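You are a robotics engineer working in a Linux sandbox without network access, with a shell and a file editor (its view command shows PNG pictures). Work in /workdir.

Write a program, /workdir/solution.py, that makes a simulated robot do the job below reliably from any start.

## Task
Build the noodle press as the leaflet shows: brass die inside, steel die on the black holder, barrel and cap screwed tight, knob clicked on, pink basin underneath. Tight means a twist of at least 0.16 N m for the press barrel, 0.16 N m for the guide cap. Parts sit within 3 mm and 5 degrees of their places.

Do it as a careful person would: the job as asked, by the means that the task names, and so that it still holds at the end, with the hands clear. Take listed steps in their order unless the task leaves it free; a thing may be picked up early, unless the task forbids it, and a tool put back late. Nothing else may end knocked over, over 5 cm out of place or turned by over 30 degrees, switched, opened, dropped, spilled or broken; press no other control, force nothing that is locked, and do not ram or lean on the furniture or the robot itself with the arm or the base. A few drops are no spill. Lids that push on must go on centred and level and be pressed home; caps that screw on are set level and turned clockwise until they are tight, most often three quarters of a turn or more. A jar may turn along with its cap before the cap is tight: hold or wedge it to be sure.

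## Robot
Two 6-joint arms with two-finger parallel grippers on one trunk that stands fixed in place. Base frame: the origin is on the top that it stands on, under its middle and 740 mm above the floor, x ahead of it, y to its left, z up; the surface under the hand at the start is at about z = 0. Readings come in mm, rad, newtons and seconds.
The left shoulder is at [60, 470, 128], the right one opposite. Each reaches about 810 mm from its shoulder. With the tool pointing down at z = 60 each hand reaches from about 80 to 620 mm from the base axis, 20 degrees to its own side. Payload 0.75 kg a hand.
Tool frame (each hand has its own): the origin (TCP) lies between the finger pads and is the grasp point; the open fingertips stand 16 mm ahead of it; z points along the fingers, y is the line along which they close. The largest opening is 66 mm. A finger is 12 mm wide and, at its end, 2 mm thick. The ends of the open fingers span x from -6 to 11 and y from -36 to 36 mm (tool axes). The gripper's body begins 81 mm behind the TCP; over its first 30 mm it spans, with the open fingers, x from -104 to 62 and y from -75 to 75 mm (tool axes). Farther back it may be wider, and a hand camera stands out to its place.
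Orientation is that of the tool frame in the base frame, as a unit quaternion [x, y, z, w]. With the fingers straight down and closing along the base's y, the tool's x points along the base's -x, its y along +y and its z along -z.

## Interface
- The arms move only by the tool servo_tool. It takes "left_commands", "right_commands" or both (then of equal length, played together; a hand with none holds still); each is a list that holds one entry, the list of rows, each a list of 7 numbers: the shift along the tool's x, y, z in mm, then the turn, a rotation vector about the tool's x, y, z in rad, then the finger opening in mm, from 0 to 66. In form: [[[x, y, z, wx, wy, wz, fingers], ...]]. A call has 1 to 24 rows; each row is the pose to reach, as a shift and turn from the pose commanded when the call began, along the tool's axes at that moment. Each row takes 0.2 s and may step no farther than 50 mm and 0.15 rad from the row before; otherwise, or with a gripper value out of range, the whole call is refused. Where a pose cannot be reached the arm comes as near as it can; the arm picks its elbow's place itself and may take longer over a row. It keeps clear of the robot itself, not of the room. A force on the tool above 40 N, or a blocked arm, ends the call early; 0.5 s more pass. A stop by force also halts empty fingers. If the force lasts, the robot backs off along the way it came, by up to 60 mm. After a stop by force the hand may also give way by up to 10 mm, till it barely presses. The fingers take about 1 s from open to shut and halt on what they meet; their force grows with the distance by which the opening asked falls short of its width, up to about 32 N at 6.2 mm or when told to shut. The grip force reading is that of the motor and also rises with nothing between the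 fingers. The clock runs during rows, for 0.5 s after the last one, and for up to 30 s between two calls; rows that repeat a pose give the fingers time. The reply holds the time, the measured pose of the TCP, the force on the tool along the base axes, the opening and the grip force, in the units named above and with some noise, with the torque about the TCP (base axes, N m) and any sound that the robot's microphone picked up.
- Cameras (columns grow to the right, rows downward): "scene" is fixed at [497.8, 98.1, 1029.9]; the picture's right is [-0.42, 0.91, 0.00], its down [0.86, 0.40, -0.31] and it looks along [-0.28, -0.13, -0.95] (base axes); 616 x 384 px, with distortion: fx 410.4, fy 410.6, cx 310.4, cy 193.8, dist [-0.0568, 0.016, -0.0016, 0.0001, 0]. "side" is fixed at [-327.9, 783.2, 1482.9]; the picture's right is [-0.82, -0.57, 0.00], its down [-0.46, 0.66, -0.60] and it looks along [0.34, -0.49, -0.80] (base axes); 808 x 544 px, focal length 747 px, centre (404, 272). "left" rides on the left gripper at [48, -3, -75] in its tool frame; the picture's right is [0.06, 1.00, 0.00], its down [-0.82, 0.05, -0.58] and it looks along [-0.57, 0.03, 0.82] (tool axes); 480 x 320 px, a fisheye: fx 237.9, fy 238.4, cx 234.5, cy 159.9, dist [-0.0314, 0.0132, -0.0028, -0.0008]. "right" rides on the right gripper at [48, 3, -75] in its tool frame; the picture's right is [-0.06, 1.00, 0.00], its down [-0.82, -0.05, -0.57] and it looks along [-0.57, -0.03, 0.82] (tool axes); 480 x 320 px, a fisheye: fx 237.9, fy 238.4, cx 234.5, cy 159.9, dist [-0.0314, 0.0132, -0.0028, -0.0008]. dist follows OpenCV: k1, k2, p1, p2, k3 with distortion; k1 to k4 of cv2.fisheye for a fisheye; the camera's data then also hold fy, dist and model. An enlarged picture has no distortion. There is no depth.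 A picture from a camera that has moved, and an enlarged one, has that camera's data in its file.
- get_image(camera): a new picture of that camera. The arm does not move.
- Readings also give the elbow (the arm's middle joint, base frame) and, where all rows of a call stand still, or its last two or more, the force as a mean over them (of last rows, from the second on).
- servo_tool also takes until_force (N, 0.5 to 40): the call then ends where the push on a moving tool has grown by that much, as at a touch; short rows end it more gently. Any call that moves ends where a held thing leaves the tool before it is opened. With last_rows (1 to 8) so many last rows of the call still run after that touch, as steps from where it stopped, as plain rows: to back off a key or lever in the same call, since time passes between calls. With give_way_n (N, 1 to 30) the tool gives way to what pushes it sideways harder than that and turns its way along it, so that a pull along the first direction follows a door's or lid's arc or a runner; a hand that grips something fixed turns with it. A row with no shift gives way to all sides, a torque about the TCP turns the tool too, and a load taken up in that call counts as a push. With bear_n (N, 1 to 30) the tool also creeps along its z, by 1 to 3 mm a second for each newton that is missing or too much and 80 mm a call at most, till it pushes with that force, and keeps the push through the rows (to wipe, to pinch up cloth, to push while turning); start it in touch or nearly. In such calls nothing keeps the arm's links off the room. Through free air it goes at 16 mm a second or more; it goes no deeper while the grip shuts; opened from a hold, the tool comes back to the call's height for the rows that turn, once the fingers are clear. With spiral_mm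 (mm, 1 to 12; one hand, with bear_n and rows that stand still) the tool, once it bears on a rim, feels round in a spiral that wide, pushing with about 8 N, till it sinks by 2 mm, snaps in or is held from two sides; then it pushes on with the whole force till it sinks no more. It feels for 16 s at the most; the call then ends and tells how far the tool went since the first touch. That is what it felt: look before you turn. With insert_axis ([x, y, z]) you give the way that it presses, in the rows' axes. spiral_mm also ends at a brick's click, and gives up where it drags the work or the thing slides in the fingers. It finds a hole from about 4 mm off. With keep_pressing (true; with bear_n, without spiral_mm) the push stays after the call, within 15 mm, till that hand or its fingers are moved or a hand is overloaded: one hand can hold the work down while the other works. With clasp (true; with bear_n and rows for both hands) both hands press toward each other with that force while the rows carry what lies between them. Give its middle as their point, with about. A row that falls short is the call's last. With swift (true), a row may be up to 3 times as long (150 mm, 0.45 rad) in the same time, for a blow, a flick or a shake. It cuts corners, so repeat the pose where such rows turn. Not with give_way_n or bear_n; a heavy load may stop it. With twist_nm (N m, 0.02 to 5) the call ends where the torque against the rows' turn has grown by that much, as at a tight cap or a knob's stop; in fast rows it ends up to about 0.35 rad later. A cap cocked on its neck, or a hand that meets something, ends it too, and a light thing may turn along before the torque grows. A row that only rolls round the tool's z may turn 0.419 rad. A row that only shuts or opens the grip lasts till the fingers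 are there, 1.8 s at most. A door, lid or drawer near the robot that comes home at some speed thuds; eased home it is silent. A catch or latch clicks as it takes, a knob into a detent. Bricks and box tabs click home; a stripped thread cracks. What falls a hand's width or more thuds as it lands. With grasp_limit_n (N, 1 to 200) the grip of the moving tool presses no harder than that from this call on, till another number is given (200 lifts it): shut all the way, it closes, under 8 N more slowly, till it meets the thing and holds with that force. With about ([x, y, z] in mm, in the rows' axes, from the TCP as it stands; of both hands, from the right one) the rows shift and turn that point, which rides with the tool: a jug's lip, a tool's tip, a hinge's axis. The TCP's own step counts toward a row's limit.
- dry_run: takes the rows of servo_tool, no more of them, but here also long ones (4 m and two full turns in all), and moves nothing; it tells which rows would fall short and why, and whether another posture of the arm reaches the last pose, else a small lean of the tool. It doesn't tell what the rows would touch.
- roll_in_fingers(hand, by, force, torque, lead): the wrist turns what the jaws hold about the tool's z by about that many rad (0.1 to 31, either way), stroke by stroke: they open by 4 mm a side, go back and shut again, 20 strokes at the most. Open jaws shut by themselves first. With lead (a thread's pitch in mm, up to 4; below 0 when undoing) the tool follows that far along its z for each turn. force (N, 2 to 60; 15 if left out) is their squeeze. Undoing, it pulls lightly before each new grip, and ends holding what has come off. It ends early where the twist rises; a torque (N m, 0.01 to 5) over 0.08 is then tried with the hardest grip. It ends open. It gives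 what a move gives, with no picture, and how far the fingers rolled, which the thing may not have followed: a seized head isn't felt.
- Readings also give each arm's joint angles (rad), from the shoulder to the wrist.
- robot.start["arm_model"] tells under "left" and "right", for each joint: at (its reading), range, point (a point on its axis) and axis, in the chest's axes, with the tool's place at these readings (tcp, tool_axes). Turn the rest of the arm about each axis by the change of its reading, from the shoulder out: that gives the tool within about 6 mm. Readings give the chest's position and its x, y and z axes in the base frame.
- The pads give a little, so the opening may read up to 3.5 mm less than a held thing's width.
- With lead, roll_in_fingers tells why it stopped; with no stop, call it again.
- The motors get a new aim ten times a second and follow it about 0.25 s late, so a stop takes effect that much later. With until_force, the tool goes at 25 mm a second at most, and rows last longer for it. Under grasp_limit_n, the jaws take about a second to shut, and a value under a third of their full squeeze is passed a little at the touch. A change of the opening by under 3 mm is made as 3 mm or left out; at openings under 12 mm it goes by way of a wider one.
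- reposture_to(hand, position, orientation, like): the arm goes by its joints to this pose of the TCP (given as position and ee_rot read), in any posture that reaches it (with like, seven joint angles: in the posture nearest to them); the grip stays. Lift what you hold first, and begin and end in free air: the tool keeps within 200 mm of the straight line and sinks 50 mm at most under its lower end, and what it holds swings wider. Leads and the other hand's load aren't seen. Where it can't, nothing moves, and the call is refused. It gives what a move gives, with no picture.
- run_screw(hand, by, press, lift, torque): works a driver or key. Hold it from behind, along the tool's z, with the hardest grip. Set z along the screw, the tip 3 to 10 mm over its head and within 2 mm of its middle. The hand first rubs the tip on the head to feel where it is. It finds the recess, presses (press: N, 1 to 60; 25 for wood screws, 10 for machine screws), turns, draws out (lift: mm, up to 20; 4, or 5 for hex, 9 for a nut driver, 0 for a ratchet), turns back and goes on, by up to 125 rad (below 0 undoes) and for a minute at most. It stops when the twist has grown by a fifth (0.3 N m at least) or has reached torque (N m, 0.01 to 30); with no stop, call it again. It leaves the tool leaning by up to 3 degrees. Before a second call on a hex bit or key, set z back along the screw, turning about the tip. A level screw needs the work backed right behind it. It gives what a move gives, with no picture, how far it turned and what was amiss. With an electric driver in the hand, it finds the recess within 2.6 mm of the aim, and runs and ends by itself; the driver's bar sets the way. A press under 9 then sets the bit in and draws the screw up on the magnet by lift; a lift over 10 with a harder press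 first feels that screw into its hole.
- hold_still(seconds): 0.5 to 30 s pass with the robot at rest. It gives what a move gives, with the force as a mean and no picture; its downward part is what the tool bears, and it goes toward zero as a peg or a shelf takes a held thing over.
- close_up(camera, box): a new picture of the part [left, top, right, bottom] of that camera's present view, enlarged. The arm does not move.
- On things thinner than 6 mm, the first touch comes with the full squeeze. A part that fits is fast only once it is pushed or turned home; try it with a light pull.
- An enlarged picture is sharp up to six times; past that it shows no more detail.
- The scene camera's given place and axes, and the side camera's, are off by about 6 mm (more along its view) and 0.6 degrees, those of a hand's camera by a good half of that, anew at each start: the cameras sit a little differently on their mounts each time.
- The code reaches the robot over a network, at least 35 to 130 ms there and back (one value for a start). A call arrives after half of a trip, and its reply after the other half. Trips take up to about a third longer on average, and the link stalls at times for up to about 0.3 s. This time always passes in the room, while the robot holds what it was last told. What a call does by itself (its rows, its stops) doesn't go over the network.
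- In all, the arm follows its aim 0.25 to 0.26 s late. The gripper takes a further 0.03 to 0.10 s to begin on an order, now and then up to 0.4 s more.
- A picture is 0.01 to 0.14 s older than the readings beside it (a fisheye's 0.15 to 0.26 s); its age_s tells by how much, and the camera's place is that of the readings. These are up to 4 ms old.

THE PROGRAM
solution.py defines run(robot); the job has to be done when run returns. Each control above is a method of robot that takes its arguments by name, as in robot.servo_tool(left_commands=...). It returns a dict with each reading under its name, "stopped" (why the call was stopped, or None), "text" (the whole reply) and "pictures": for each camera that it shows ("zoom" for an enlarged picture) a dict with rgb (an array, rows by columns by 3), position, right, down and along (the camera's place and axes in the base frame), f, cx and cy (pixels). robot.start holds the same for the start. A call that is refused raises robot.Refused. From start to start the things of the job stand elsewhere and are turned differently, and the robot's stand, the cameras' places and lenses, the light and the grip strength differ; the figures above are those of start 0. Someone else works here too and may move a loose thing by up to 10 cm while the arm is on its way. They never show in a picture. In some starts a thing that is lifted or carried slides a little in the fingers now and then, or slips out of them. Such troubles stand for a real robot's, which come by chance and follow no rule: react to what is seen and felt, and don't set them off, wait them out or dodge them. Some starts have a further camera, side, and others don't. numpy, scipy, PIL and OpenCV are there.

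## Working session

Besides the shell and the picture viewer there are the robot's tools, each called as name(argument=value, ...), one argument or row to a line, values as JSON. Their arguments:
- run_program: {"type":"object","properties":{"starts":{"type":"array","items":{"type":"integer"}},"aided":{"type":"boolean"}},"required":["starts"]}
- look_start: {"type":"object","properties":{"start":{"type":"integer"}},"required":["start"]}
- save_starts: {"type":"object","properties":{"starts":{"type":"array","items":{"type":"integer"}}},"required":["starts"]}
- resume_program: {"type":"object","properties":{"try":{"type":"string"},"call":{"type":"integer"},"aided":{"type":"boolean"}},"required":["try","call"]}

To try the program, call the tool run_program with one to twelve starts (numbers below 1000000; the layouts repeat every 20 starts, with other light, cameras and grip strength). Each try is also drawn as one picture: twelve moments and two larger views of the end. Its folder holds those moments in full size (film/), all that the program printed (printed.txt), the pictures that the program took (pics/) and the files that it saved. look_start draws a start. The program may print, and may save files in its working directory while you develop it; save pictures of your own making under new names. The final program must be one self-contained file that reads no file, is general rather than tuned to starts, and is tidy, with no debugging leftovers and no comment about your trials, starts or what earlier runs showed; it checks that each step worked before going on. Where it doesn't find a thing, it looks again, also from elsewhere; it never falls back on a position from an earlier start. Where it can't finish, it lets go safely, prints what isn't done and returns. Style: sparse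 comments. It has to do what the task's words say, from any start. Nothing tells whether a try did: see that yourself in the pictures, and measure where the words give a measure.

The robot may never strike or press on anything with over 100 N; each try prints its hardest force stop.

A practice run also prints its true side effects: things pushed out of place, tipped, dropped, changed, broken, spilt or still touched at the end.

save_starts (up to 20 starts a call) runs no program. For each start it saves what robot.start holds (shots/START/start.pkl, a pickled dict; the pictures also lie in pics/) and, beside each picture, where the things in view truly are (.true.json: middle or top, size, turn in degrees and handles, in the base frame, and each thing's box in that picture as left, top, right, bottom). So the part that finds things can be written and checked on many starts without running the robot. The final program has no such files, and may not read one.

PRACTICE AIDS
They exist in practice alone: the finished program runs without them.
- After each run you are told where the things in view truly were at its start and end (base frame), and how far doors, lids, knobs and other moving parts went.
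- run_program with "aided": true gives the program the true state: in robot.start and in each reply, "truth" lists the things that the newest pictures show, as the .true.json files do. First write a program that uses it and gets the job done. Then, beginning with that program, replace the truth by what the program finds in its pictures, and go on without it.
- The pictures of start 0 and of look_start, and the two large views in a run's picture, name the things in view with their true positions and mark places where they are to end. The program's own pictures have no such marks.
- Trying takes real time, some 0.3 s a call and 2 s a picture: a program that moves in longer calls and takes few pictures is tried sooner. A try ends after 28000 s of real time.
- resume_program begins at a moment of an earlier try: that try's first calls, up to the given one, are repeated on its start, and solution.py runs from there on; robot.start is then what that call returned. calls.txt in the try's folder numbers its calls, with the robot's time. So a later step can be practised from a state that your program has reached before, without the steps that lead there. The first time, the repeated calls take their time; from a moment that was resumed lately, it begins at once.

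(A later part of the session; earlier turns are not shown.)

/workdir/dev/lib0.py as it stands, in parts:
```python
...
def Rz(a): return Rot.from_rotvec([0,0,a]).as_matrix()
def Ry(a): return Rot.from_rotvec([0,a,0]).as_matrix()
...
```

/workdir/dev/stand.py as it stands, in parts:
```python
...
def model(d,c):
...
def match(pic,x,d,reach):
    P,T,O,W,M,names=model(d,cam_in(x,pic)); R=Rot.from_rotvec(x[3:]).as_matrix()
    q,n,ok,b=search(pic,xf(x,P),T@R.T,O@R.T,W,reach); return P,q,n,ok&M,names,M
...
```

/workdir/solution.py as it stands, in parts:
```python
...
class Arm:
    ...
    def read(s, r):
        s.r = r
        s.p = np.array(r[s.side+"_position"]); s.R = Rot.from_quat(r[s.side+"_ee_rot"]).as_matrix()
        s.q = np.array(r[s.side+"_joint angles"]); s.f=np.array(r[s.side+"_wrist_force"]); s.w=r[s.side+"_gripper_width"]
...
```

run_program(
  starts=[11],
  aided=true,
)

```text
start 11: the program ran to its end; ended at 183 s after 183 calls; force stops 0; side effects: none; picture: runs/010_start11/film.png
truly, at the start (base frame, mm): noodle basin middle [125.0, 164.0, 24.0], turned -48.0 degrees; fine die middle [251.0, -144.0, 8.0], turned -72.0 degrees; coarse die middle [77.0, -129.0, 8.0], turned 152.0 degrees; press plunger middle [199.0, -238.0, 63.0], turned 178.0 degrees; press barrel middle [396.0, 190.0, 27.0], turned -49.0 degrees; guide cap middle [492.0, -213.0, 11.0], turned 20.0 degrees; wooden knob middle [287.0, -279.0, 18.0], turned 0.0 degrees; leaflet middle [578.0, 59.0, 133.0], turned -91.0 degrees
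truly, at the end (base frame, mm): noodle basin middle [125.0, 164.0, 24.0], turned -48.0 degrees; fine die middle [251.0, -144.0, 8.0], turned -72.0 degrees; coarse die middle [77.0, -129.0, 8.0], turned 152.0 degrees; press plunger middle [199.0, -238.0, 63.0], turned 178.0 degrees; press barrel middle [396.0, 190.0, 27.0], turned -49.0 degrees; guide cap middle [492.0, -213.0, 11.0], turned 20.0 degrees; wooden knob middle [287.0, -279.0, 18.0], turned 0.0 degrees
```

```bash
cd /workdir; cat > dev/kin.py <<'EOF'
from lib0 import *
def fk(s,q):
    A=Rz(q[0])@Ry(q[1]); F=A@Ry(q[2]); R=F@Rz(q[3])@Ry(q[4])@Rz(q[5])
    return np.array([60,-470*s,128])+A@[59.55,0,300]+F[:,2]*300+R[:,2]*199.7,R
def ik(s,p,R):
    w=p-R[:,2]*199.7-[60,-470*s,128]; az=np.arctan2(w[1],w[0]); r=np.hypot(w[0],w[1]); d=np.linalg.norm(w); a=np.hypot(59.55,300); o=np.arctan2(59.55,300)
    e=np.arccos((d*d-a*a-9e4)/(600*a)); sh=np.arctan2(r,w[2])-np.arctan2(300*np.sin(e),a+300*np.cos(e))-o
    M=(Rz(az)@Ry(sh+e+o)).T@R
    return np.array([az,sh,e+o,np.arctan2(M[1,2],M[0,2]),np.arccos(M[2,2]),np.arctan2(M[2,1],-M[2,0])])
EOF
python3 - <<'EOF'
import sys,glob; sys.path.insert(0,'dev')
from kin import *
np.set_printoptions(suppress=True,linewidth=200,precision=1)
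log=pickle.load(open(glob.glob('runs/010*/log.pkl')[0],'rb'))
az=1.1; B=Rz(az)
p0=None
for i,(tag,cp,cR,p,R,q,f,t) in enumerate(log[:88]):
    if tag=='go': p0=cp; q0=ik(1,cp,cR)
    if tag in 'zut' and i%2: continue
    qc=ik(1,cp,cR); qm=ik(1,p,R)
    print(tag,round(t),'c',(cp-p0)@B,'m',(p-p0)@B,'qc',(qc-q0)[[0,1,2,4]]*1e3,'qm-qc',((qm-qc)*1e3).round(),'f',(f@B).round())
EOF
```

```text
go 6 c [0. 0. 0.] m [-2.9 -2.2 -2. ] qc [0. 0. 0. 0.] qm-qc [  1.  -4.   9. -14.   7.  17.] f [-11.  -1.  -4.]
wait 7 c [0. 0. 0.] m [-2.4 -2.  -1.6] qc [0. 0. 0. 0.] qm-qc [  0.  -2.   5. -11.   8.  14.] f [-11.   1.  -3.]
wait 8 c [0. 0. 0.] m [-2.3 -1.9 -1.5] qc [0. 0. 0. 0.] qm-qc [  0.  -2.   4. -11.   9.  15.] f [-10.   1.  -4.]
wait 9 c [0. 0. 0.] m [-2.2 -1.9 -1.4] qc [0. 0. 0. 0.] qm-qc [  1.  -2.   5. -13.   7.  16.] f [-11.  -0.  -3.]
wait 10 c [0. 0. 0.] m [-2.  -1.8 -1.3] qc [0. 0. 0. 0.] qm-qc [  1.  -2.   4. -13.   8.  16.] f [-10.  -1.  -3.]
z 12 c [ 0.  0. -3.] m [-0.2 -1.6 -0.5] qc [  0.   -0.8  11.2 -10.5] qm-qc [  1.  -1.  -7. -13.   7.  17.] f [-4.  1.  1.]
z 13 c [ 0.  0. -6.] m [ 0.7 -1.4 -2. ] qc [  0.   -1.4  22.3 -20.8] qm-qc [  1.   1. -14. -12.   9.  15.] f [ 3. -0.  3.]
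z 15 c [ 0.  0. -9.] m [ 1.1 -1.5 -6.3] qc [  0.   -1.9  33.1 -31.1] qm-qc [  1.   2. -11. -11.   5.  12.] f [4. 0. 4.]
z 16 c [  0.   0. -12.] m [ 1.3 -1.4 -9.7] qc [  0.   -2.3  43.7 -41.4] qm-qc [  1.   3. -10. -10.   4.  10.] f [ 4. -0.  3.]
z 18 c [ 0.  0. -9.] m [  0.2  -1.3 -10.8] qc [  0.   -1.9  33.1 -31.1] qm-qc [  1.   3.   0. -10.   0.   9.] f [-2.  0. -1.]
z 20 c [ 0.  0. -6.] m [ -1.2  -1.1 -11.1] qc [  0.   -1.4  22.3 -20.8] qm-qc [ 1.  3.  8. -9.  2.  7.] f [-9.  0. -5.]
z 21 c [ 0.  0. -3.] m [-0.9 -1.5 -5.8] qc [  0.   -0.8  11.2 -10.5] qm-qc [  0.   0.   7. -10.  -1.   6.] f [-11.  -0.  -5.]
z 23 c [0. 0. 0.] m [-1.  -1.3 -3.9] qc [0. 0. 0. 0.] qm-qc [  1.   2.   7. -11.   1.   8.] f [-10.  -0.  -5.]
z 24 c [0. 0. 3.] m [-1.7 -1.4 -1.5] qc [  0.    0.9 -11.5  10.6] qm-qc [ 0. -0. 12. -9. -0.  7.] f [-9. -1. -3.]
z 26 c [0. 0. 6.] m [-1.6 -0.9  2. ] qc [  0.    2.  -23.2  21.2] qm-qc [  2.   0.   9. -10.   2.   8.] f [-10.  -1.  -4.]
z 27 c [0. 0. 3.] m [-0.3 -1.2  2.8] qc [  0.    0.9 -11.5  10.6] qm-qc [ 1.  1. -3. -9.  5.  6.] f [-0.  0.  2.]
z 29 c [0. 0. 0.] m [ 0.1 -1.2  1. ] qc [0. 0. 0. 0.] qm-qc [ 1.  1. -5. -9.  5.  8.] f [ 4. -0.  3.]
u 30 c [-3. -0.  0.] m [-0.9 -0.9 -4.4] qc [  0.2 -12.4  19.5  -7.1] qm-qc [  1.  14. -10.  -9.   5.   8.] f [ 9. -1.  3.]
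u 32 c [-6. -0.  0.] m [-3.7 -1.2 -9.9] qc [  0.4 -24.6  38.6 -14. ] qm-qc [  1.  21.  -7. -11.   5.   7.] f [13. -1.  3.]
u 34 c [-9. -0.  0.] m [-6.7 -1.  -9.5] qc [  0.5 -36.6  57.3 -20.6] qm-qc [ 1. 21. -7. -9.  4.  6.] f [14.  1.  3.]
u 35 c [-12.  -0.   0.] m [-9.9 -1.1 -9.4] qc [  0.7 -48.5  75.6 -27.1] qm-qc [  2.  20.  -7. -12.   6.   7.] f [14.  1.  3.]
u 37 c [-9. -0.  0.] m [-9.9 -1.  -8.1] qc [  0.5 -36.6  57.3 -20.6] qm-qc [  2.   7.  11. -11.  -1.   7.] f [-5. -0. -4.]
u 38 c [-6. -0.  0.] m [-7.7 -0.9 -0.8] qc [  0.4 -24.6  38.6 -14. ] qm-qc [ 1. -3.  6. -8.  3.  4.] f [-11.  -1.  -4.]
u 40 c [-3. -0.  0.] m [-6.4 -1.  -1.5] qc [  0.2 -12.4  19.5  -7.1] qm-qc [  1. -10.  19.  -8.  -3.   4.] f [-12.   0.  -3.]
u 42 c [0. 0. 0.] m [-2.6 -0.8 -1.6] qc [0. 0. 0. 0.] qm-qc [  2.  -9.  18. -10.  -5.   8.] f [-12.  -0.  -5.]
u 43 c [3. 0. 0.] m [ 0.6 -0.6 -1.7] qc [ -0.2  12.6 -19.9   7.3] qm-qc [ 2. -6. 14. -8. -2.  5.] f [-13.   1.  -5.]
u 45 c [6. 0. 0.] m [ 4.5 -0.9 -1.2] qc [ -0.3  25.4 -40.3  15. ] qm-qc [ 1. -3.  6. -8.  2.  4.] f [-12.   0.  -4.]
u 46 c [3. 0. 0.] m [ 4.4 -0.8 -1.2] qc [ -0.2  12.6 -19.9   7.3] qm-qc [  1.  12. -18.  -8.  14.   4.] f [4. 0. 3.]
u 48 c [0. 0. 0.] m [ 3.  -0.6 -8.5] qc [0. 0. 0. 0.] qm-qc [  2.  23. -13. -11.   8.   7.] f [14.  1.  4.]
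t 49 c [-0. -3.  0.] m [ 2.2 -1.3 -9.7] qc [-6.3 -0.3  0.5 -0.3] qm-qc [  6.  20.  -6. -10.   3.   9.] f [14.  1.  3.]
t 51 c [-0. -6.  0.] m [  2.1  -3.9 -10.6] qc [-12.7  -0.5   0.8  -0.5] qm-qc [  7.  21.  -5. -11.   4.  11.] f [11.  1.  2.]
t 52 c [-0. -9.  0.] m [  1.8  -6.8 -10.1] qc [-19.   -0.7   1.1  -0.6] qm-qc [  7.  20.  -5. -12.   5.  11.] f [7. 2. 0.]
t 54 c [ -0. -12.   0.] m [ 1.8 -9.6 -9.9] qc [-25.4  -0.7   1.2  -0.7] qm-qc [  7.  18.  -1. -11.   1.  11.] f [ 6.  0. -0.]
t 56 c [-0. -9.  0.] m [  1.7  -9.7 -10. ] qc [-19.   -0.7   1.1  -0.6] qm-qc [ 1. 17. -0. -7.  0.  4.] f [ 6.  0. -1.]
t 57 c [-0. -6.  0.] m [ 1.4 -8.1 -9.9] qc [-12.7  -0.5   0.8  -0.5] qm-qc [-1. 17. -0. -8.  2.  1.] f [ 6.  0. -0.]
t 59 c [-0. -3.  0.] m [ 1.7 -5.7 -9.6] qc [-6.3 -0.3  0.5 -0.3] qm-qc [-3. 18. -3. -7.  3.  0.] f [ 5. -0. -1.]
t 60 c [0. 0. 0.] m [ 1.3 -3.5 -9.4] qc [0. 0. 0. 0.] qm-qc [-4. 15.  2. -7. -0. -2.] f [ 2. -1. -2.]
t 62 c [0. 3. 0.] m [ 1.1  0.5 -9.1] qc [ 6.3  0.4 -0.6  0.3] qm-qc [-2. 14.  2. -8.  0. -0.] f [ 8. -1.  2.]
t 63 c [0. 6. 0.] m [ 1.1  3.8 -9.1] qc [12.7  0.8 -1.3  0.7] qm-qc [-1. 14.  2. -8.  0.  1.] f [ 4. -0. -0.]
t 65 c [0. 3. 0.] m [ 1.   4.  -8.8] qc [ 6.3  0.4 -0.6  0.3] qm-qc [  5.  14.   3. -10.  -0.   7.] f [ 2.  1. -1.]
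t 66 c [0. 0. 0.] m [ 1.3  2.3 -8.5] qc [0. 0. 0. 0.] qm-qc [  8.  15.  -1. -12.   1.  10.] f [ 3.  2. -1.]
down30 68 c [ 0.  0. -0.] m [ 2.2  2.3 -1.8] qc [0. 0. 0. 0.] qm-qc [  7.  16. -23.  -9.  17.   7.] f [9. 1. 2.]
wait 70 c [ 0.  0. -0.] m [ 2.3  2.1 -2.8] qc [0. 0. 0. 0.] qm-qc [  6.  16. -20.  -9.  13.   7.] f [8. 0. 3.]
wait 71 c [ 0.  0. -0.] m [ 2.2  2.  -2.9] qc [0. 0. 0. 0.] qm-qc [  6.  16. -19.  -9.  13.   7.] f [7. 1. 3.]
wait 73 c [ 0.  0. -0.] m [ 2.2  1.9 -3. ] qc [0. 0. 0. 0.] qm-qc [  7.  15. -16. -11.  10.  11.] f [6. 1. 2.]
wait 74 c [ 0.  0. -0.] m [ 2.1  1.8 -3.1] qc [0. 0. 0. 0.] qm-qc [  7.  14. -15. -11.   9.  11.] f [7. 1. 3.]
down30 76 c [ 0.  0. -0.] m [ 1.9  2.1 -6.4] qc [0. 0. 0. 0.] qm-qc [  7.  18. -12. -11.  10.   9.] f [12.  1.  3.]
wait 77 c [ 0.  0. -0.] m [ 1.9  2.1 -7.9] qc [0. 0. 0. 0.] qm-qc [  7.  18.  -7. -11.   5.   9.] f [13.  1.  4.]
wait 79 c [ 0.  0. -0.] m [ 1.8  2.  -7.8] qc [0. 0. 0. 0.] qm-qc [  7.  17.  -6. -11.   5.   9.] f [11. -0.  3.]
wait 81 c [ 0.  0. -0.] m [ 1.6  1.8 -7.8] qc [0. 0. 0. 0.] qm-qc [  6.  17.  -6. -11.   5.   9.] f [11.  1.  3.]
wait 82 c [ 0.  0. -0.] m [ 1.6  1.8 -7.7] qc [0. 0. 0. 0.] qm-qc [  6.  16.  -5. -11.   5.   9.] f [11.  1.  3.]
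wait10 93 c [ 0.  0. -0.] m [ 0.8  1.2 -6.8] qc [0. 0. 0. 0.] qm-qc [  5.  13.  -4. -10.   6.   7.] f [ 8. -0.  2.]
```

```bash
cd /workdir
mkdir -p src; cat > src/a_geom.py <<'EOF'
"""Builds the rice noodle press: basin, two dies, barrel, plunger, cap and knob. Units: mm, rad, N."""
import cv2
import numpy as np
from scipy.ndimage import gaussian_filter1d
from scipy.spatial.transform import Rotation

X, Y, Z = np.eye(3)
DEG = np.pi / 180


class Trouble(Exception):
    """A step did not go as planned."""


# ---------------------------------------------------------------- geometry

def unit(v):
    return v / (np.linalg.norm(v, axis=-1, keepdims=True) + 1e-12)


def rot(v):
    return cv2.Rodrigues(np.asarray(v, float))[0]


def rotvec(R):
    return Rotation.from_matrix(R[:3, :3]).as_rotvec()


def frame(p=(0, 0, 0), R=np.eye(3)):
    T = np.eye(4)
    T[:3, :3], T[:3, 3] = R, p
    return T


def inv(T):
    return frame(-T[:3, :3].T @ T[:3, 3], T[:3, :3].T)


def carry(T, P):
    return np.asarray(P, float) @ T[:3, :3].T + T[:3, 3]


def shifted(T, d):
    return frame(d) @ T


def turned(T, w, about):
    R = rot(w)
    return frame(about - R @ about, R) @ T


def swing(a, b):
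    """The shortest rotation vector from direction a to direction b."""
    n = np.cross(a, b)
    return unit(n) * np.arctan2(np.linalg.norm(n), np.dot(a, b))


def tilt(T):
    return np.arccos(np.clip(T[2, 2], -1, 1))


def wrap(a):
    return (a + np.pi) % (2 * np.pi) - np.pi


def heading(a):
    return np.array([np.cos(a), np.sin(a), 0])


# Solids are functions that give the signed distance of points.

def cylinder(T, r, z0, z1, r1=None):
    Ti, r1 = inv(T), r if r1 is None else r1

    def distance(P):
        Q = carry(Ti, P)
        k = np.clip((Q[..., 2] - z0) / (z1 - z0), 0, 1)
        a = np.hypot(Q[..., 0], Q[..., 1]) - (r + k * (r1 - r))
        b = np.maximum(z0 - Q[..., 2], Q[..., 2] - z1)
        return np.hypot(np.maximum(a, 0), np.maximum(b, 0)) + np.minimum(np.maximum(a, b), 0)
    return distance


def box(T, low, high):
    Ti, low, high = inv(T), np.array(low), np.array(high)

    def distance(P):
        Q = carry(Ti, P)
        d = np.maximum(low - Q, Q - high)
        return np.linalg.norm(np.maximum(d, 0), axis=-1) + np.minimum(d.max(-1), 0)
    return distance


def convex(T, faces):
    """Faces are pairs of a point and an outward normal."""
    Ti = inv(T)
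    N = unit(np.array([n for _, n in faces], float))
    D = (N * np.array([p for p, _ in faces])).sum(1)
    return lambda P: (carry(Ti, P) @ N.T - D).max(-1)


def distance(solids, P):
    d = np.full(np.shape(P)[:-1], 1e3)
    for solid in solids:
        d = np.minimum(d, solid(P))
    return d


def hidden(solids, P, eye, margin):
    way = eye - P
    length = np.linalg.norm(way, axis=1, keepdims=True)
    steps = np.minimum(1.5 + 400 * np.linspace(0, 1, 70) ** 1.6, length - 15)
    return distance(solids, P[:, None] + unit(way)[:, None] * steps[..., None]).min(1) < margin


EOF
cat > src/b_view.py <<'EOF'
# ---------------------------------------------------------------- pictures

def camera_frame(pic):
    return frame(pic["position"], Rotation.from_matrix(np.array([pic["right"], pic["down"], pic["along"]]).T).as_matrix())


class View:
    """A picture with its camera's pose; a hand's picture also has the tool's pose and the fingers."""

    def __init__(self, pic, T=None, tool=None, fingers=()):
        self.pic, self.rgb, self.tool, self.fingers = pic, pic["rgb"], tool, list(fingers)
        self.T = camera_frame(pic) if T is None else T
        self.size = np.array(self.rgb.shape[1::-1])
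        log = np.log(self.rgb.astype(np.float32) + 12)
        self.tones = np.dstack([log.mean(2), log[..., 0] - log[..., 1], log[..., 1] - log[..., 2]])

    @property
    def eye(self):
        return self.T[:3, 3]

    def project(self, P):
        pic = self.pic
        x, y, z = np.moveaxis(carry(inv(self.T), P), -1, 0)
        if pic.get("model") == "fisheye":
            r = np.hypot(x, y) + 1e-9
            t = np.minimum(np.arctan2(r, z), 1.6)
            k = t * np.polyval([*pic["dist"][::-1], 1], t * t) / r
            x, y = x * k, y * k
        else:
            x, y = np.clip(x / np.maximum(z, 1), -9, 9), np.clip(y / np.maximum(z, 1), -9, 9)
            if pic.get("model") == "radial":
                k1, k2, p1, p2, k3 = pic["dist"]
                r2 = np.minimum(x * x + y * y, 2)
                k = np.polyval([k3, k2, k1, 1], r2)
                x, y = (x * k + 2 * p1 * x * y + p2 * (r2 + 2 * x * x),
                        y * k + 2 * p2 * x * y + p1 * (r2 + 2 * y * y))
        return np.stack([pic["f"] * x + pic["cx"], pic.get("fy", pic["f"]) * y + pic["cy"]], -1)

    def inside(self, uv, border=3):
        ok = ((uv >= border) & (uv <= self.size - 1 - border)).all(-1)
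        if self.pic.get("model") == "fisheye":
            ok &= np.hypot(*np.moveaxis(uv - self.size / 2, -1, 0)) < 0.485 * self.size[0] - border
        return ok

    def scale(self, P):
        """Pixels per mm at a point."""
        across = unit(np.cross(P - self.eye, self.T[:3, 1]))
        return float(np.linalg.norm(self.project(P + across) - self.project(P)))

    def sample(self, uv, image=None):
        uv = uv.astype(np.float32)
        image = self.tones if image is None else image
        return cv2.remap(image, uv[..., 0], uv[..., 1], cv2.INTER_LINEAR, borderMode=cv2.BORDER_REPLICATE)


# An edge model is an array of rows: point, tangent, outward direction, and the weights of the three
# tones (bright, red, warm) that are higher inside. With no weights any contrast counts.
ANY = np.zeros(3)
BRIGHT, RED, WARM = np.eye(3)


def edge_rows(P, tangent, out, tone):
    return np.hstack([P, *(np.broadcast_to(a, P.shape) for a in (tangent, out, tone))])


def ring(centre, r, tone=ANY, n=60):
    a = (np.arange(n) + 0.5) * 2 * np.pi / n
    out = np.stack([np.cos(a), np.sin(a), 0 * a], 1)
    return edge_rows(np.asarray(centre) + r * out, np.cross(Z, out), out, tone)


def line(a, b, out, tone=ANY, step=6):
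    a, b = np.array(a, float), np.array(b, float)
    n = max(1, int(np.linalg.norm(b - a) / step))
    return edge_rows(a + (np.arange(n)[:, None] + 0.5) / n * (b - a), unit(b - a), np.array(out, float), tone)


def facing(E, eye):
    return ((eye - E[:, :3]) * E[:, 6:9]).sum(1) > 0


def lathe(profile, eye, creases=(), tone=ANY, centre=(0, 0, 0), step=2.2):
    """The outline of a convex turned shape, (r, z) from top to bottom, and the listed creases."""
    eye = eye - centre
    profile = np.array(profile, float)
    d = np.diff(profile, axis=0)
    normals = np.vstack([[0, 1], unit(np.stack([-d[:, 1], d[:, 0]], 1)), [0, -1]])
    n = int(np.clip(2 * np.pi * profile[:, 0].max() / step, 16, 110))
    parts = []
    for i, (r, z) in enumerate(profile):
        E = ring((0, 0, z), r, tone, n)
        sight = eye - E[:, :3]
        sight = np.stack([(sight * E[:, 6:9]).sum(1), sight[:, 2]], 1)
        above, below = sight @ normals[i] > 0, sight @ normals[i + 1] > 0
        mean = normals[i] + normals[i + 1]
        E[:, 6:9] = E[:, 6:9] * mean[0] + Z * mean[1]
        E[above & below, 9:] = 0
        parts.append(E[(above != below) | (above & below & (i in creases))])
    far, bearing = np.hypot(*eye[:2]) + 1e-6, np.arctan2(eye[1], eye[0])
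    for (r0, z0), (r1, z1), (nr, nz) in zip(profile, profile[1:], normals[1:]):
        c = (r0 - nz / max(nr, 1e-6) * (eye[2] - z0)) / far
        if abs(c) < 1 and np.hypot(r1 - r0, z1 - z0) > step:
            for side in (1, -1):
                u = heading(bearing + side * np.arccos(c))
                parts.append(line(u * r0 + Z * z0, u * r1 + Z * z1, u * nr + Z * nz, tone, step))
    E = np.vstack(parts)
    E[:, :3] += centre
    return E


def image_edges(view, E, T):
    P = carry(T, E[:, :3])
    uv = view.project(P)
    along = unit(view.project(P + 0.2 * E[:, 3:6] @ T[:3, :3].T) - uv)
    normal = along[:, ::-1] * [1, -1]
    outward = ((view.project(P + 0.2 * E[:, 6:9] @ T[:3, :3].T) - uv) * normal).sum(1)
    return P, uv, along, normal * np.where(outward < 0, -1, 1)[:, None]


def contrast(drop, tone):
    signed = np.abs(tone).sum(-1) > 0
    return np.where(signed, (drop * tone).sum(-1), np.linalg.norm(drop, axis=-1))


def seek_edges(view, E, T, reach):
    """For each model point: how far along its normal the picture's edge lies, and whether there is one."""
    P, uv, along, normal = image_edges(view, E, T)
    s = np.arange(-reach - 3, reach + 3.01, 0.5)
    grid = uv[:, None] + s[:, None] * normal[:, None]
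    tones = sum(view.sample(grid + k * along[:, None]) for k in (-2, -1, 0, 1, 2)) / 5
    score = contrast(-2 * gaussian_filter1d(tones, 1.8, axis=1, order=1), E[:, None, 9:])
    a, b, c = score[:, :-2], score[:, 1:-1], score[:, 2:]
    s = s[1:-1]
    peak = (b >= a) & (b > c) & (b > 0.014) & (np.abs(s) <= reach)
    best = (np.sqrt(b * peak) * np.exp(-(s / reach) ** 2)).argmax(1)
    k = np.arange(len(E)), best
    offset = s[best] + 0.25 * (a[k] - c[k]) / np.minimum(a[k] - 2 * b[k] + c[k], -1e-9)
    return P, uv, normal, np.where(peak[k], offset, 0), peak[k] * np.clip(b[k] / 0.05, 0, 1)


def visible_edges(view, model, T, others):
    eye = carry(inv(T), view.eye)
    E = model.edges(eye)
    P = carry(T, E[:, :3])
    keep = view.inside(view.project(P))
    keep[keep] = ~hidden(model.solids(T), P[keep], view.eye, -0.7)
    keep[keep] = ~hidden([*others, *view.fingers], P[keep], view.eye, 0.8)
    return E[keep]


def slide(view, model, T, others, reach):
    """Shifts a model across the line of sight, by up to reach mm, to where its edges match best."""
    E = visible_edges(view, model, T, others)
    if len(E) < 12:
        return T, 0.0
    P, uv, _, normal = image_edges(view, E, T)
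    middle = P.mean(0)
    pixels = reach * view.scale(middle)
    step = max(1.0, pixels / 16)
    soft = cv2.GaussianBlur(view.tones, (0, 0), 0.8 * step)
    a = np.arange(-pixels, pixels + 0.01, step)
    shifts = np.stack(np.meshgrid(a, a), -1).reshape(-1, 2)
    at = uv + shifts[:, None]
    drop = view.sample(at - step * normal, soft) - view.sample(at + step * normal, soft)
    score = (np.tanh(contrast(drop, E[:, 9:]) / 0.2) * view.inside(at)).mean(1)
    best = (score - 0.03 * (shifts ** 2).sum(1) / pixels ** 2).argmax()
    sight = unit(middle - view.eye)
    across = unit(np.cross(view.T[:3, 1], sight))
    plane = np.array([across, np.cross(sight, across)])
    J = view.project(middle + plane) - view.project(middle)
    return shifted(T, np.linalg.solve(J.T, shifts[best]) @ plane), float(score[best])


def fit(views, model, T, spread, reaches, others=(), axes=np.eye(3), prior=None):
    """Fits a model's edges to pictures. spread (mm, rad, along axes) tells how far it may lie from
    the prior. Returns the pose and the share of the edges that match."""
    prior = T if prior is None else prior
    spread = np.array(spread, float)
    share = 0.0
    for reach in reaches:
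        pivot = carry(T, model.middle)
        rows, gaps, weights = [], [], []
        for view in views:
            E = visible_edges(view, model, T, others)
            if len(E) < 4:
                continue
            scale = view.scale(carry(T, E[:, :3].mean(0)))
            pixels = max(2.0, reach * scale)
            P, uv, normal, offset, found = seek_edges(view, E, T, pixels)
            G = np.stack([((view.project(P + 0.1 * e) - uv) * normal).sum(1) * 10 for e in np.eye(3)], 1)
            rows.append(np.hstack([G @ axes, np.cross(P - pivot, G) @ axes]))
            gaps.append(offset)
            weights.append(np.stack([found, np.full(len(E), max(0.5, pixels / 5)), np.full(len(E), max(0.9, 0.3 * scale))], 1))
        if sum(map(len, gaps)) < 20:
            return T, 0.0
        J, gap, (found, soft, near) = np.vstack(rows), np.concatenate(gaps), np.vstack(weights).T
        off = np.r_[(pivot - carry(prior, model.middle)) @ axes, rotvec(T @ inv(prior)) @ axes]
        x = np.zeros(6)
        for widen in (3, 2, 1.4, 1, 1, 1):
            w = 0.25 * found / soft ** 2 / (1 + ((gap - J @ x) / (soft * widen)) ** 2) ** 2
            x = np.linalg.solve((J.T * w) @ J + np.diag(spread ** -2.0), (J.T * w) @ gap - off / spread ** 2)
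        T = shifted(turned(T, axes @ x[3:], pivot), axes @ x[:3])
        share = float(((found > 0) & (np.abs(gap - J @ x) < near)).mean())
    return T, share


EOF
cat > dev/build.sh <<'EOF'
#!/bin/sh
# build.sh [extra dev files]: concatenates src into solution.py
cd /workdir; cat src/*.py > dev/core.py; cat src/*.py "$@" > solution.py
EOF
chmod +x dev/build.sh; dev/build.sh
cat > dev/util.py <<'EOF'
import sys,glob,pickle,json; sys.path.insert(0,'/workdir/dev')
from core import *
np.set_printoptions(suppress=True,linewidth=200,precision=2)
def overlay(view,model,T,others=(),k=1,crop=None,flip=False,size=None):
    E=visible_edges(view,model,T,others); im=view.rgb
    if crop:
        c=view.project(carry(T,model.middle)); h=crop*view.scale(carry(T,model.middle)); k=size/(2*h); o=c-h
        im=cv2.warpAffine(im,np.array([[k,0,-o[0]*k],[0,k,-o[1]*k]]),(size,size),flags=cv2.INTER_CUBIC)
    else: o=np.zeros(2)-.5+.5/k; im=cv2.resize(im,None,fx=k,fy=k,interpolation=cv2.INTER_CUBIC)
    im=np.ascontiguousarray(im)
    if len(E):
        sc=view.scale(carry(T,model.middle))
        P,uv,n,off,f=seek_edges(view,E,T,max(2,.8*sc))
        for u,g,ok in zip(uv,off,f):
            cv2.circle(im,tuple(int(round(x*8)) for x in (u-o)*k),8,(0,255,0) if ok and abs(g)<max(.9,.3*sc) else (0,80,255),-1,cv2.LINE_AA,3)
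    return im[::-1,::-1] if flip else im
def sheet(path,ims,cols,labels=None):
    h=max(i.shape[0] for i in ims); w=max(i.shape[1] for i in ims); rows=(len(ims)+cols-1)//cols
    M=np.zeros((rows*h,cols*w,3),np.uint8)
    for k,i in enumerate(ims):
        i=np.ascontiguousarray(i).copy()
        if labels: cv2.putText(i,str(labels[k]),(3,14),0,0.45,(255,0,255),1)
        M[k//cols*h:k//cols*h+i.shape[0],k%cols*w:k%cols*w+i.shape[1]]=i
    cv2.imwrite(path,M[...,::-1])
def loadpic(path):
    d=json.load(open(path+'.json')); d={k:(np.array(v) if isinstance(v,list) else v) for k,v in d.items()}
    d['rgb']=cv2.imread(path+'.png')[...,::-1].copy(); return d
EOF
cat > dev/prof.py <<'EOF'
from util import *
T,log=pickle.load(open('runs/009_start19/log.pkl','rb'))
# side silhouettes rectified on the plane through the axis
ims=[]
for name,i,h in (("fine die",7,30),("coarse die",11,30),("guide cap",15,36),("wooden knob",19,32)):
    ims.append(log[i][2]['rgb'][::-1,::-1])
    ims.append(log[i-2][2]['rgb'][::-1,::-1])
ims=[i[90:430,60:400] if k%2 else i[120:460,130:470] for k,i in enumerate(ims)]
sheet('v/a.png',[cv2.resize(i,None,fx=1.2,fy=1.2,interpolation=cv2.INTER_CUBIC) for i in ims],4)
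print([ (round(l[2]['f']),l[2]['position']) for l in log[5::2]])
EOF
cd /workdir; PYTHONPATH=dev python3 dev/prof.py
```

```text
Traceback (most recent call last):
  File "/workdir/dev/prof.py", line 1, in <module>
    from util import *
  File "/workdir/dev/util.py", line 2, in <module>
    from core import *
  File "/workdir/dev/core.py", line 2, in <module>
    import cv2
ModuleNotFoundError: No module named 'cv2'
```

View /workdir/v/a.png

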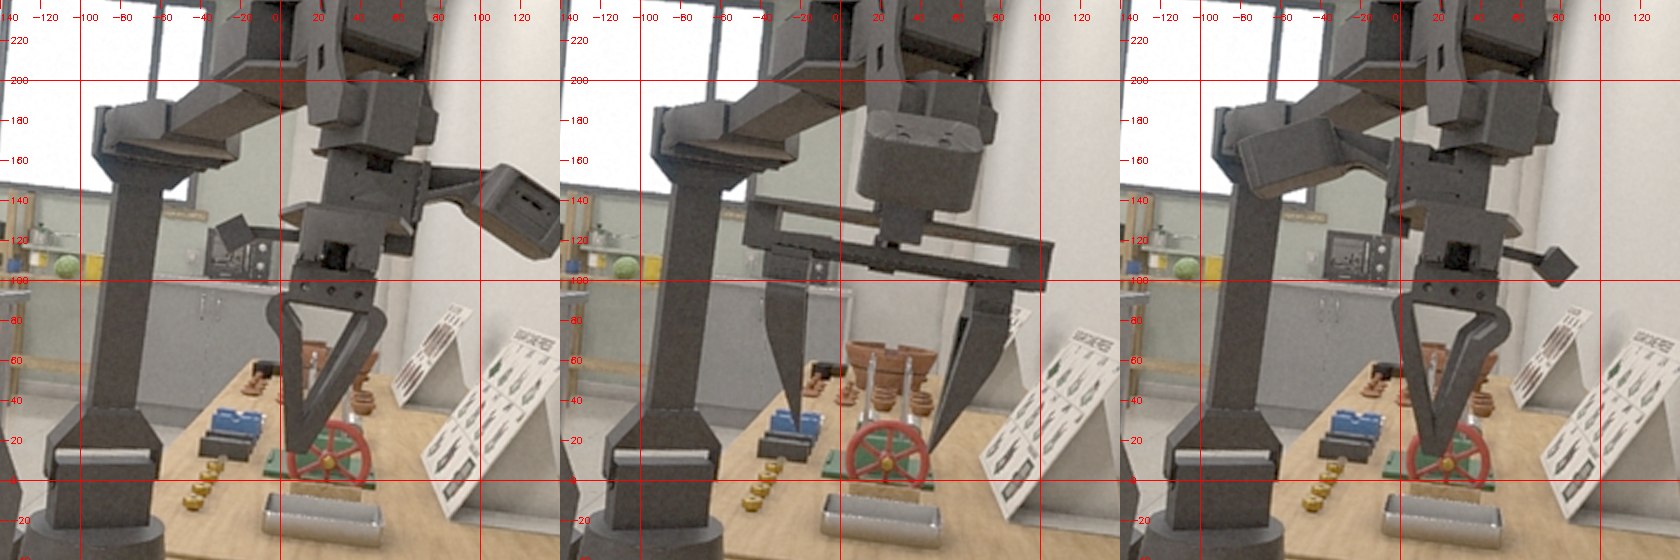

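```bash
cd /workdir && ls -la . src dev v | head -120
```

```text
.:
total 52
drwxr-xr-x  9 agent agent  4096 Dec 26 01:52 .
drwxr-xr-x 22 root  root   4096 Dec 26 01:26 ..
drwxr-xr-x  2 agent agent  4096 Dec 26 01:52 dev
drwxr-xr-x  2 agent agent  4096 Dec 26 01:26 pics
drwxr-xr-x 32 agent agent  4096 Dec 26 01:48 runs
drwxr-xr-x 22 agent agent  4096 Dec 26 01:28 shots
-rw-r--r--  1 agent agent 12207 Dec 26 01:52 solution.py
drwxr-xr-x  2 agent agent  4096 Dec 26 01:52 src
drwxr-xr-x  3 agent agent  4096 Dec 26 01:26 start0
drwxr-xr-x  2 agent agent  4096 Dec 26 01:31 v

dev:
total 572
drwxr-xr-x 2 agent agent   4096 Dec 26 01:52 .
drwxr-xr-x 9 agent agent   4096 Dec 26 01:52 ..
-rwxr-xr-x 1 agent agent    147 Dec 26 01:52 build.sh
-rw-r--r-- 1 agent agent  12207 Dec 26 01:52 core.py
-rw-r--r-- 1 agent agent   1148 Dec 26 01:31 e1.py
-rw-r--r-- 1 agent agent   1970 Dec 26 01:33 e2.py
-rw-r--r-- 1 agent agent   1031 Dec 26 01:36 e3.py
-rw-r--r-- 1 agent agent   1939 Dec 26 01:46 e4.py
-rw-r--r-- 1 agent agent    945 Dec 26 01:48 e5.py
-rw-r--r-- 1 agent agent    659 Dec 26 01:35 g1.py
-rw-r--r-- 1 agent agent    718 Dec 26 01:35 g2.py
-rw-r--r-- 1 agent agent   1075 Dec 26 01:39 g3.py
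-rw-r--r-- 1 agent agent   1183 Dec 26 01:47 g4.py
-rw-r--r-- 1 agent agent   1184 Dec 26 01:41 h1.py
-rw-r--r-- 1 agent agent 476131 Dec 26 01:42 h2.pkl
-rw-r--r-- 1 agent agent   2662 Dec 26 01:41 h2.py
-rw-r--r-- 1 agent agent    591 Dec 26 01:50 kin.py
-rw-r--r-- 1 agent agent   2529 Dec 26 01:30 lib0.py
-rw-r--r-- 1 agent agent    636 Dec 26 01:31 mont.py
-rw-r--r-- 1 agent agent    574 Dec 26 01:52 prof.py
-rw-r--r-- 1 agent agent   5869 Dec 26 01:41 stand.py
-rw-r--r-- 1 agent agent    666 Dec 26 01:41 standD.pkl
-rw-r--r-- 1 agent agent   1583 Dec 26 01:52 util.py
-rw-r--r-- 1 agent agent   1833 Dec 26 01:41 vis0.py

src:
total 24
drwxr-xr-x 2 agent agent 4096 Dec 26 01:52 .
drwxr-xr-x 9 agent agent 4096 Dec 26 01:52 ..
-rw-r--r-- 1 agent agent 2814 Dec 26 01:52 a_geom.py
-rw-r--r-- 1 agent agent 9393 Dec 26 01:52 b_view.py

v:
total 10544
drwxr-xr-x 2 agent agent    4096 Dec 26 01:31 .
drwxr-xr-x 9 agent agent    4096 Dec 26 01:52 ..
-rw-r--r-- 1 agent agent 1370328 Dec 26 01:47 a.png
-rw-r--r-- 1 agent agent 2155817 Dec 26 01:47 b.png
-rw-r--r-- 1 agent agent 2154500 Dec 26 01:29 scenes0.png
-rw-r--r-- 1 agent agent 2193425 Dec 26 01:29 scenes12.png
-rw-r--r-- 1 agent agent  721558 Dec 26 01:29 scenes18.png
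-rw-r--r-- 1 agent agent 2177296 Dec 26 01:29 scenes6.png
```

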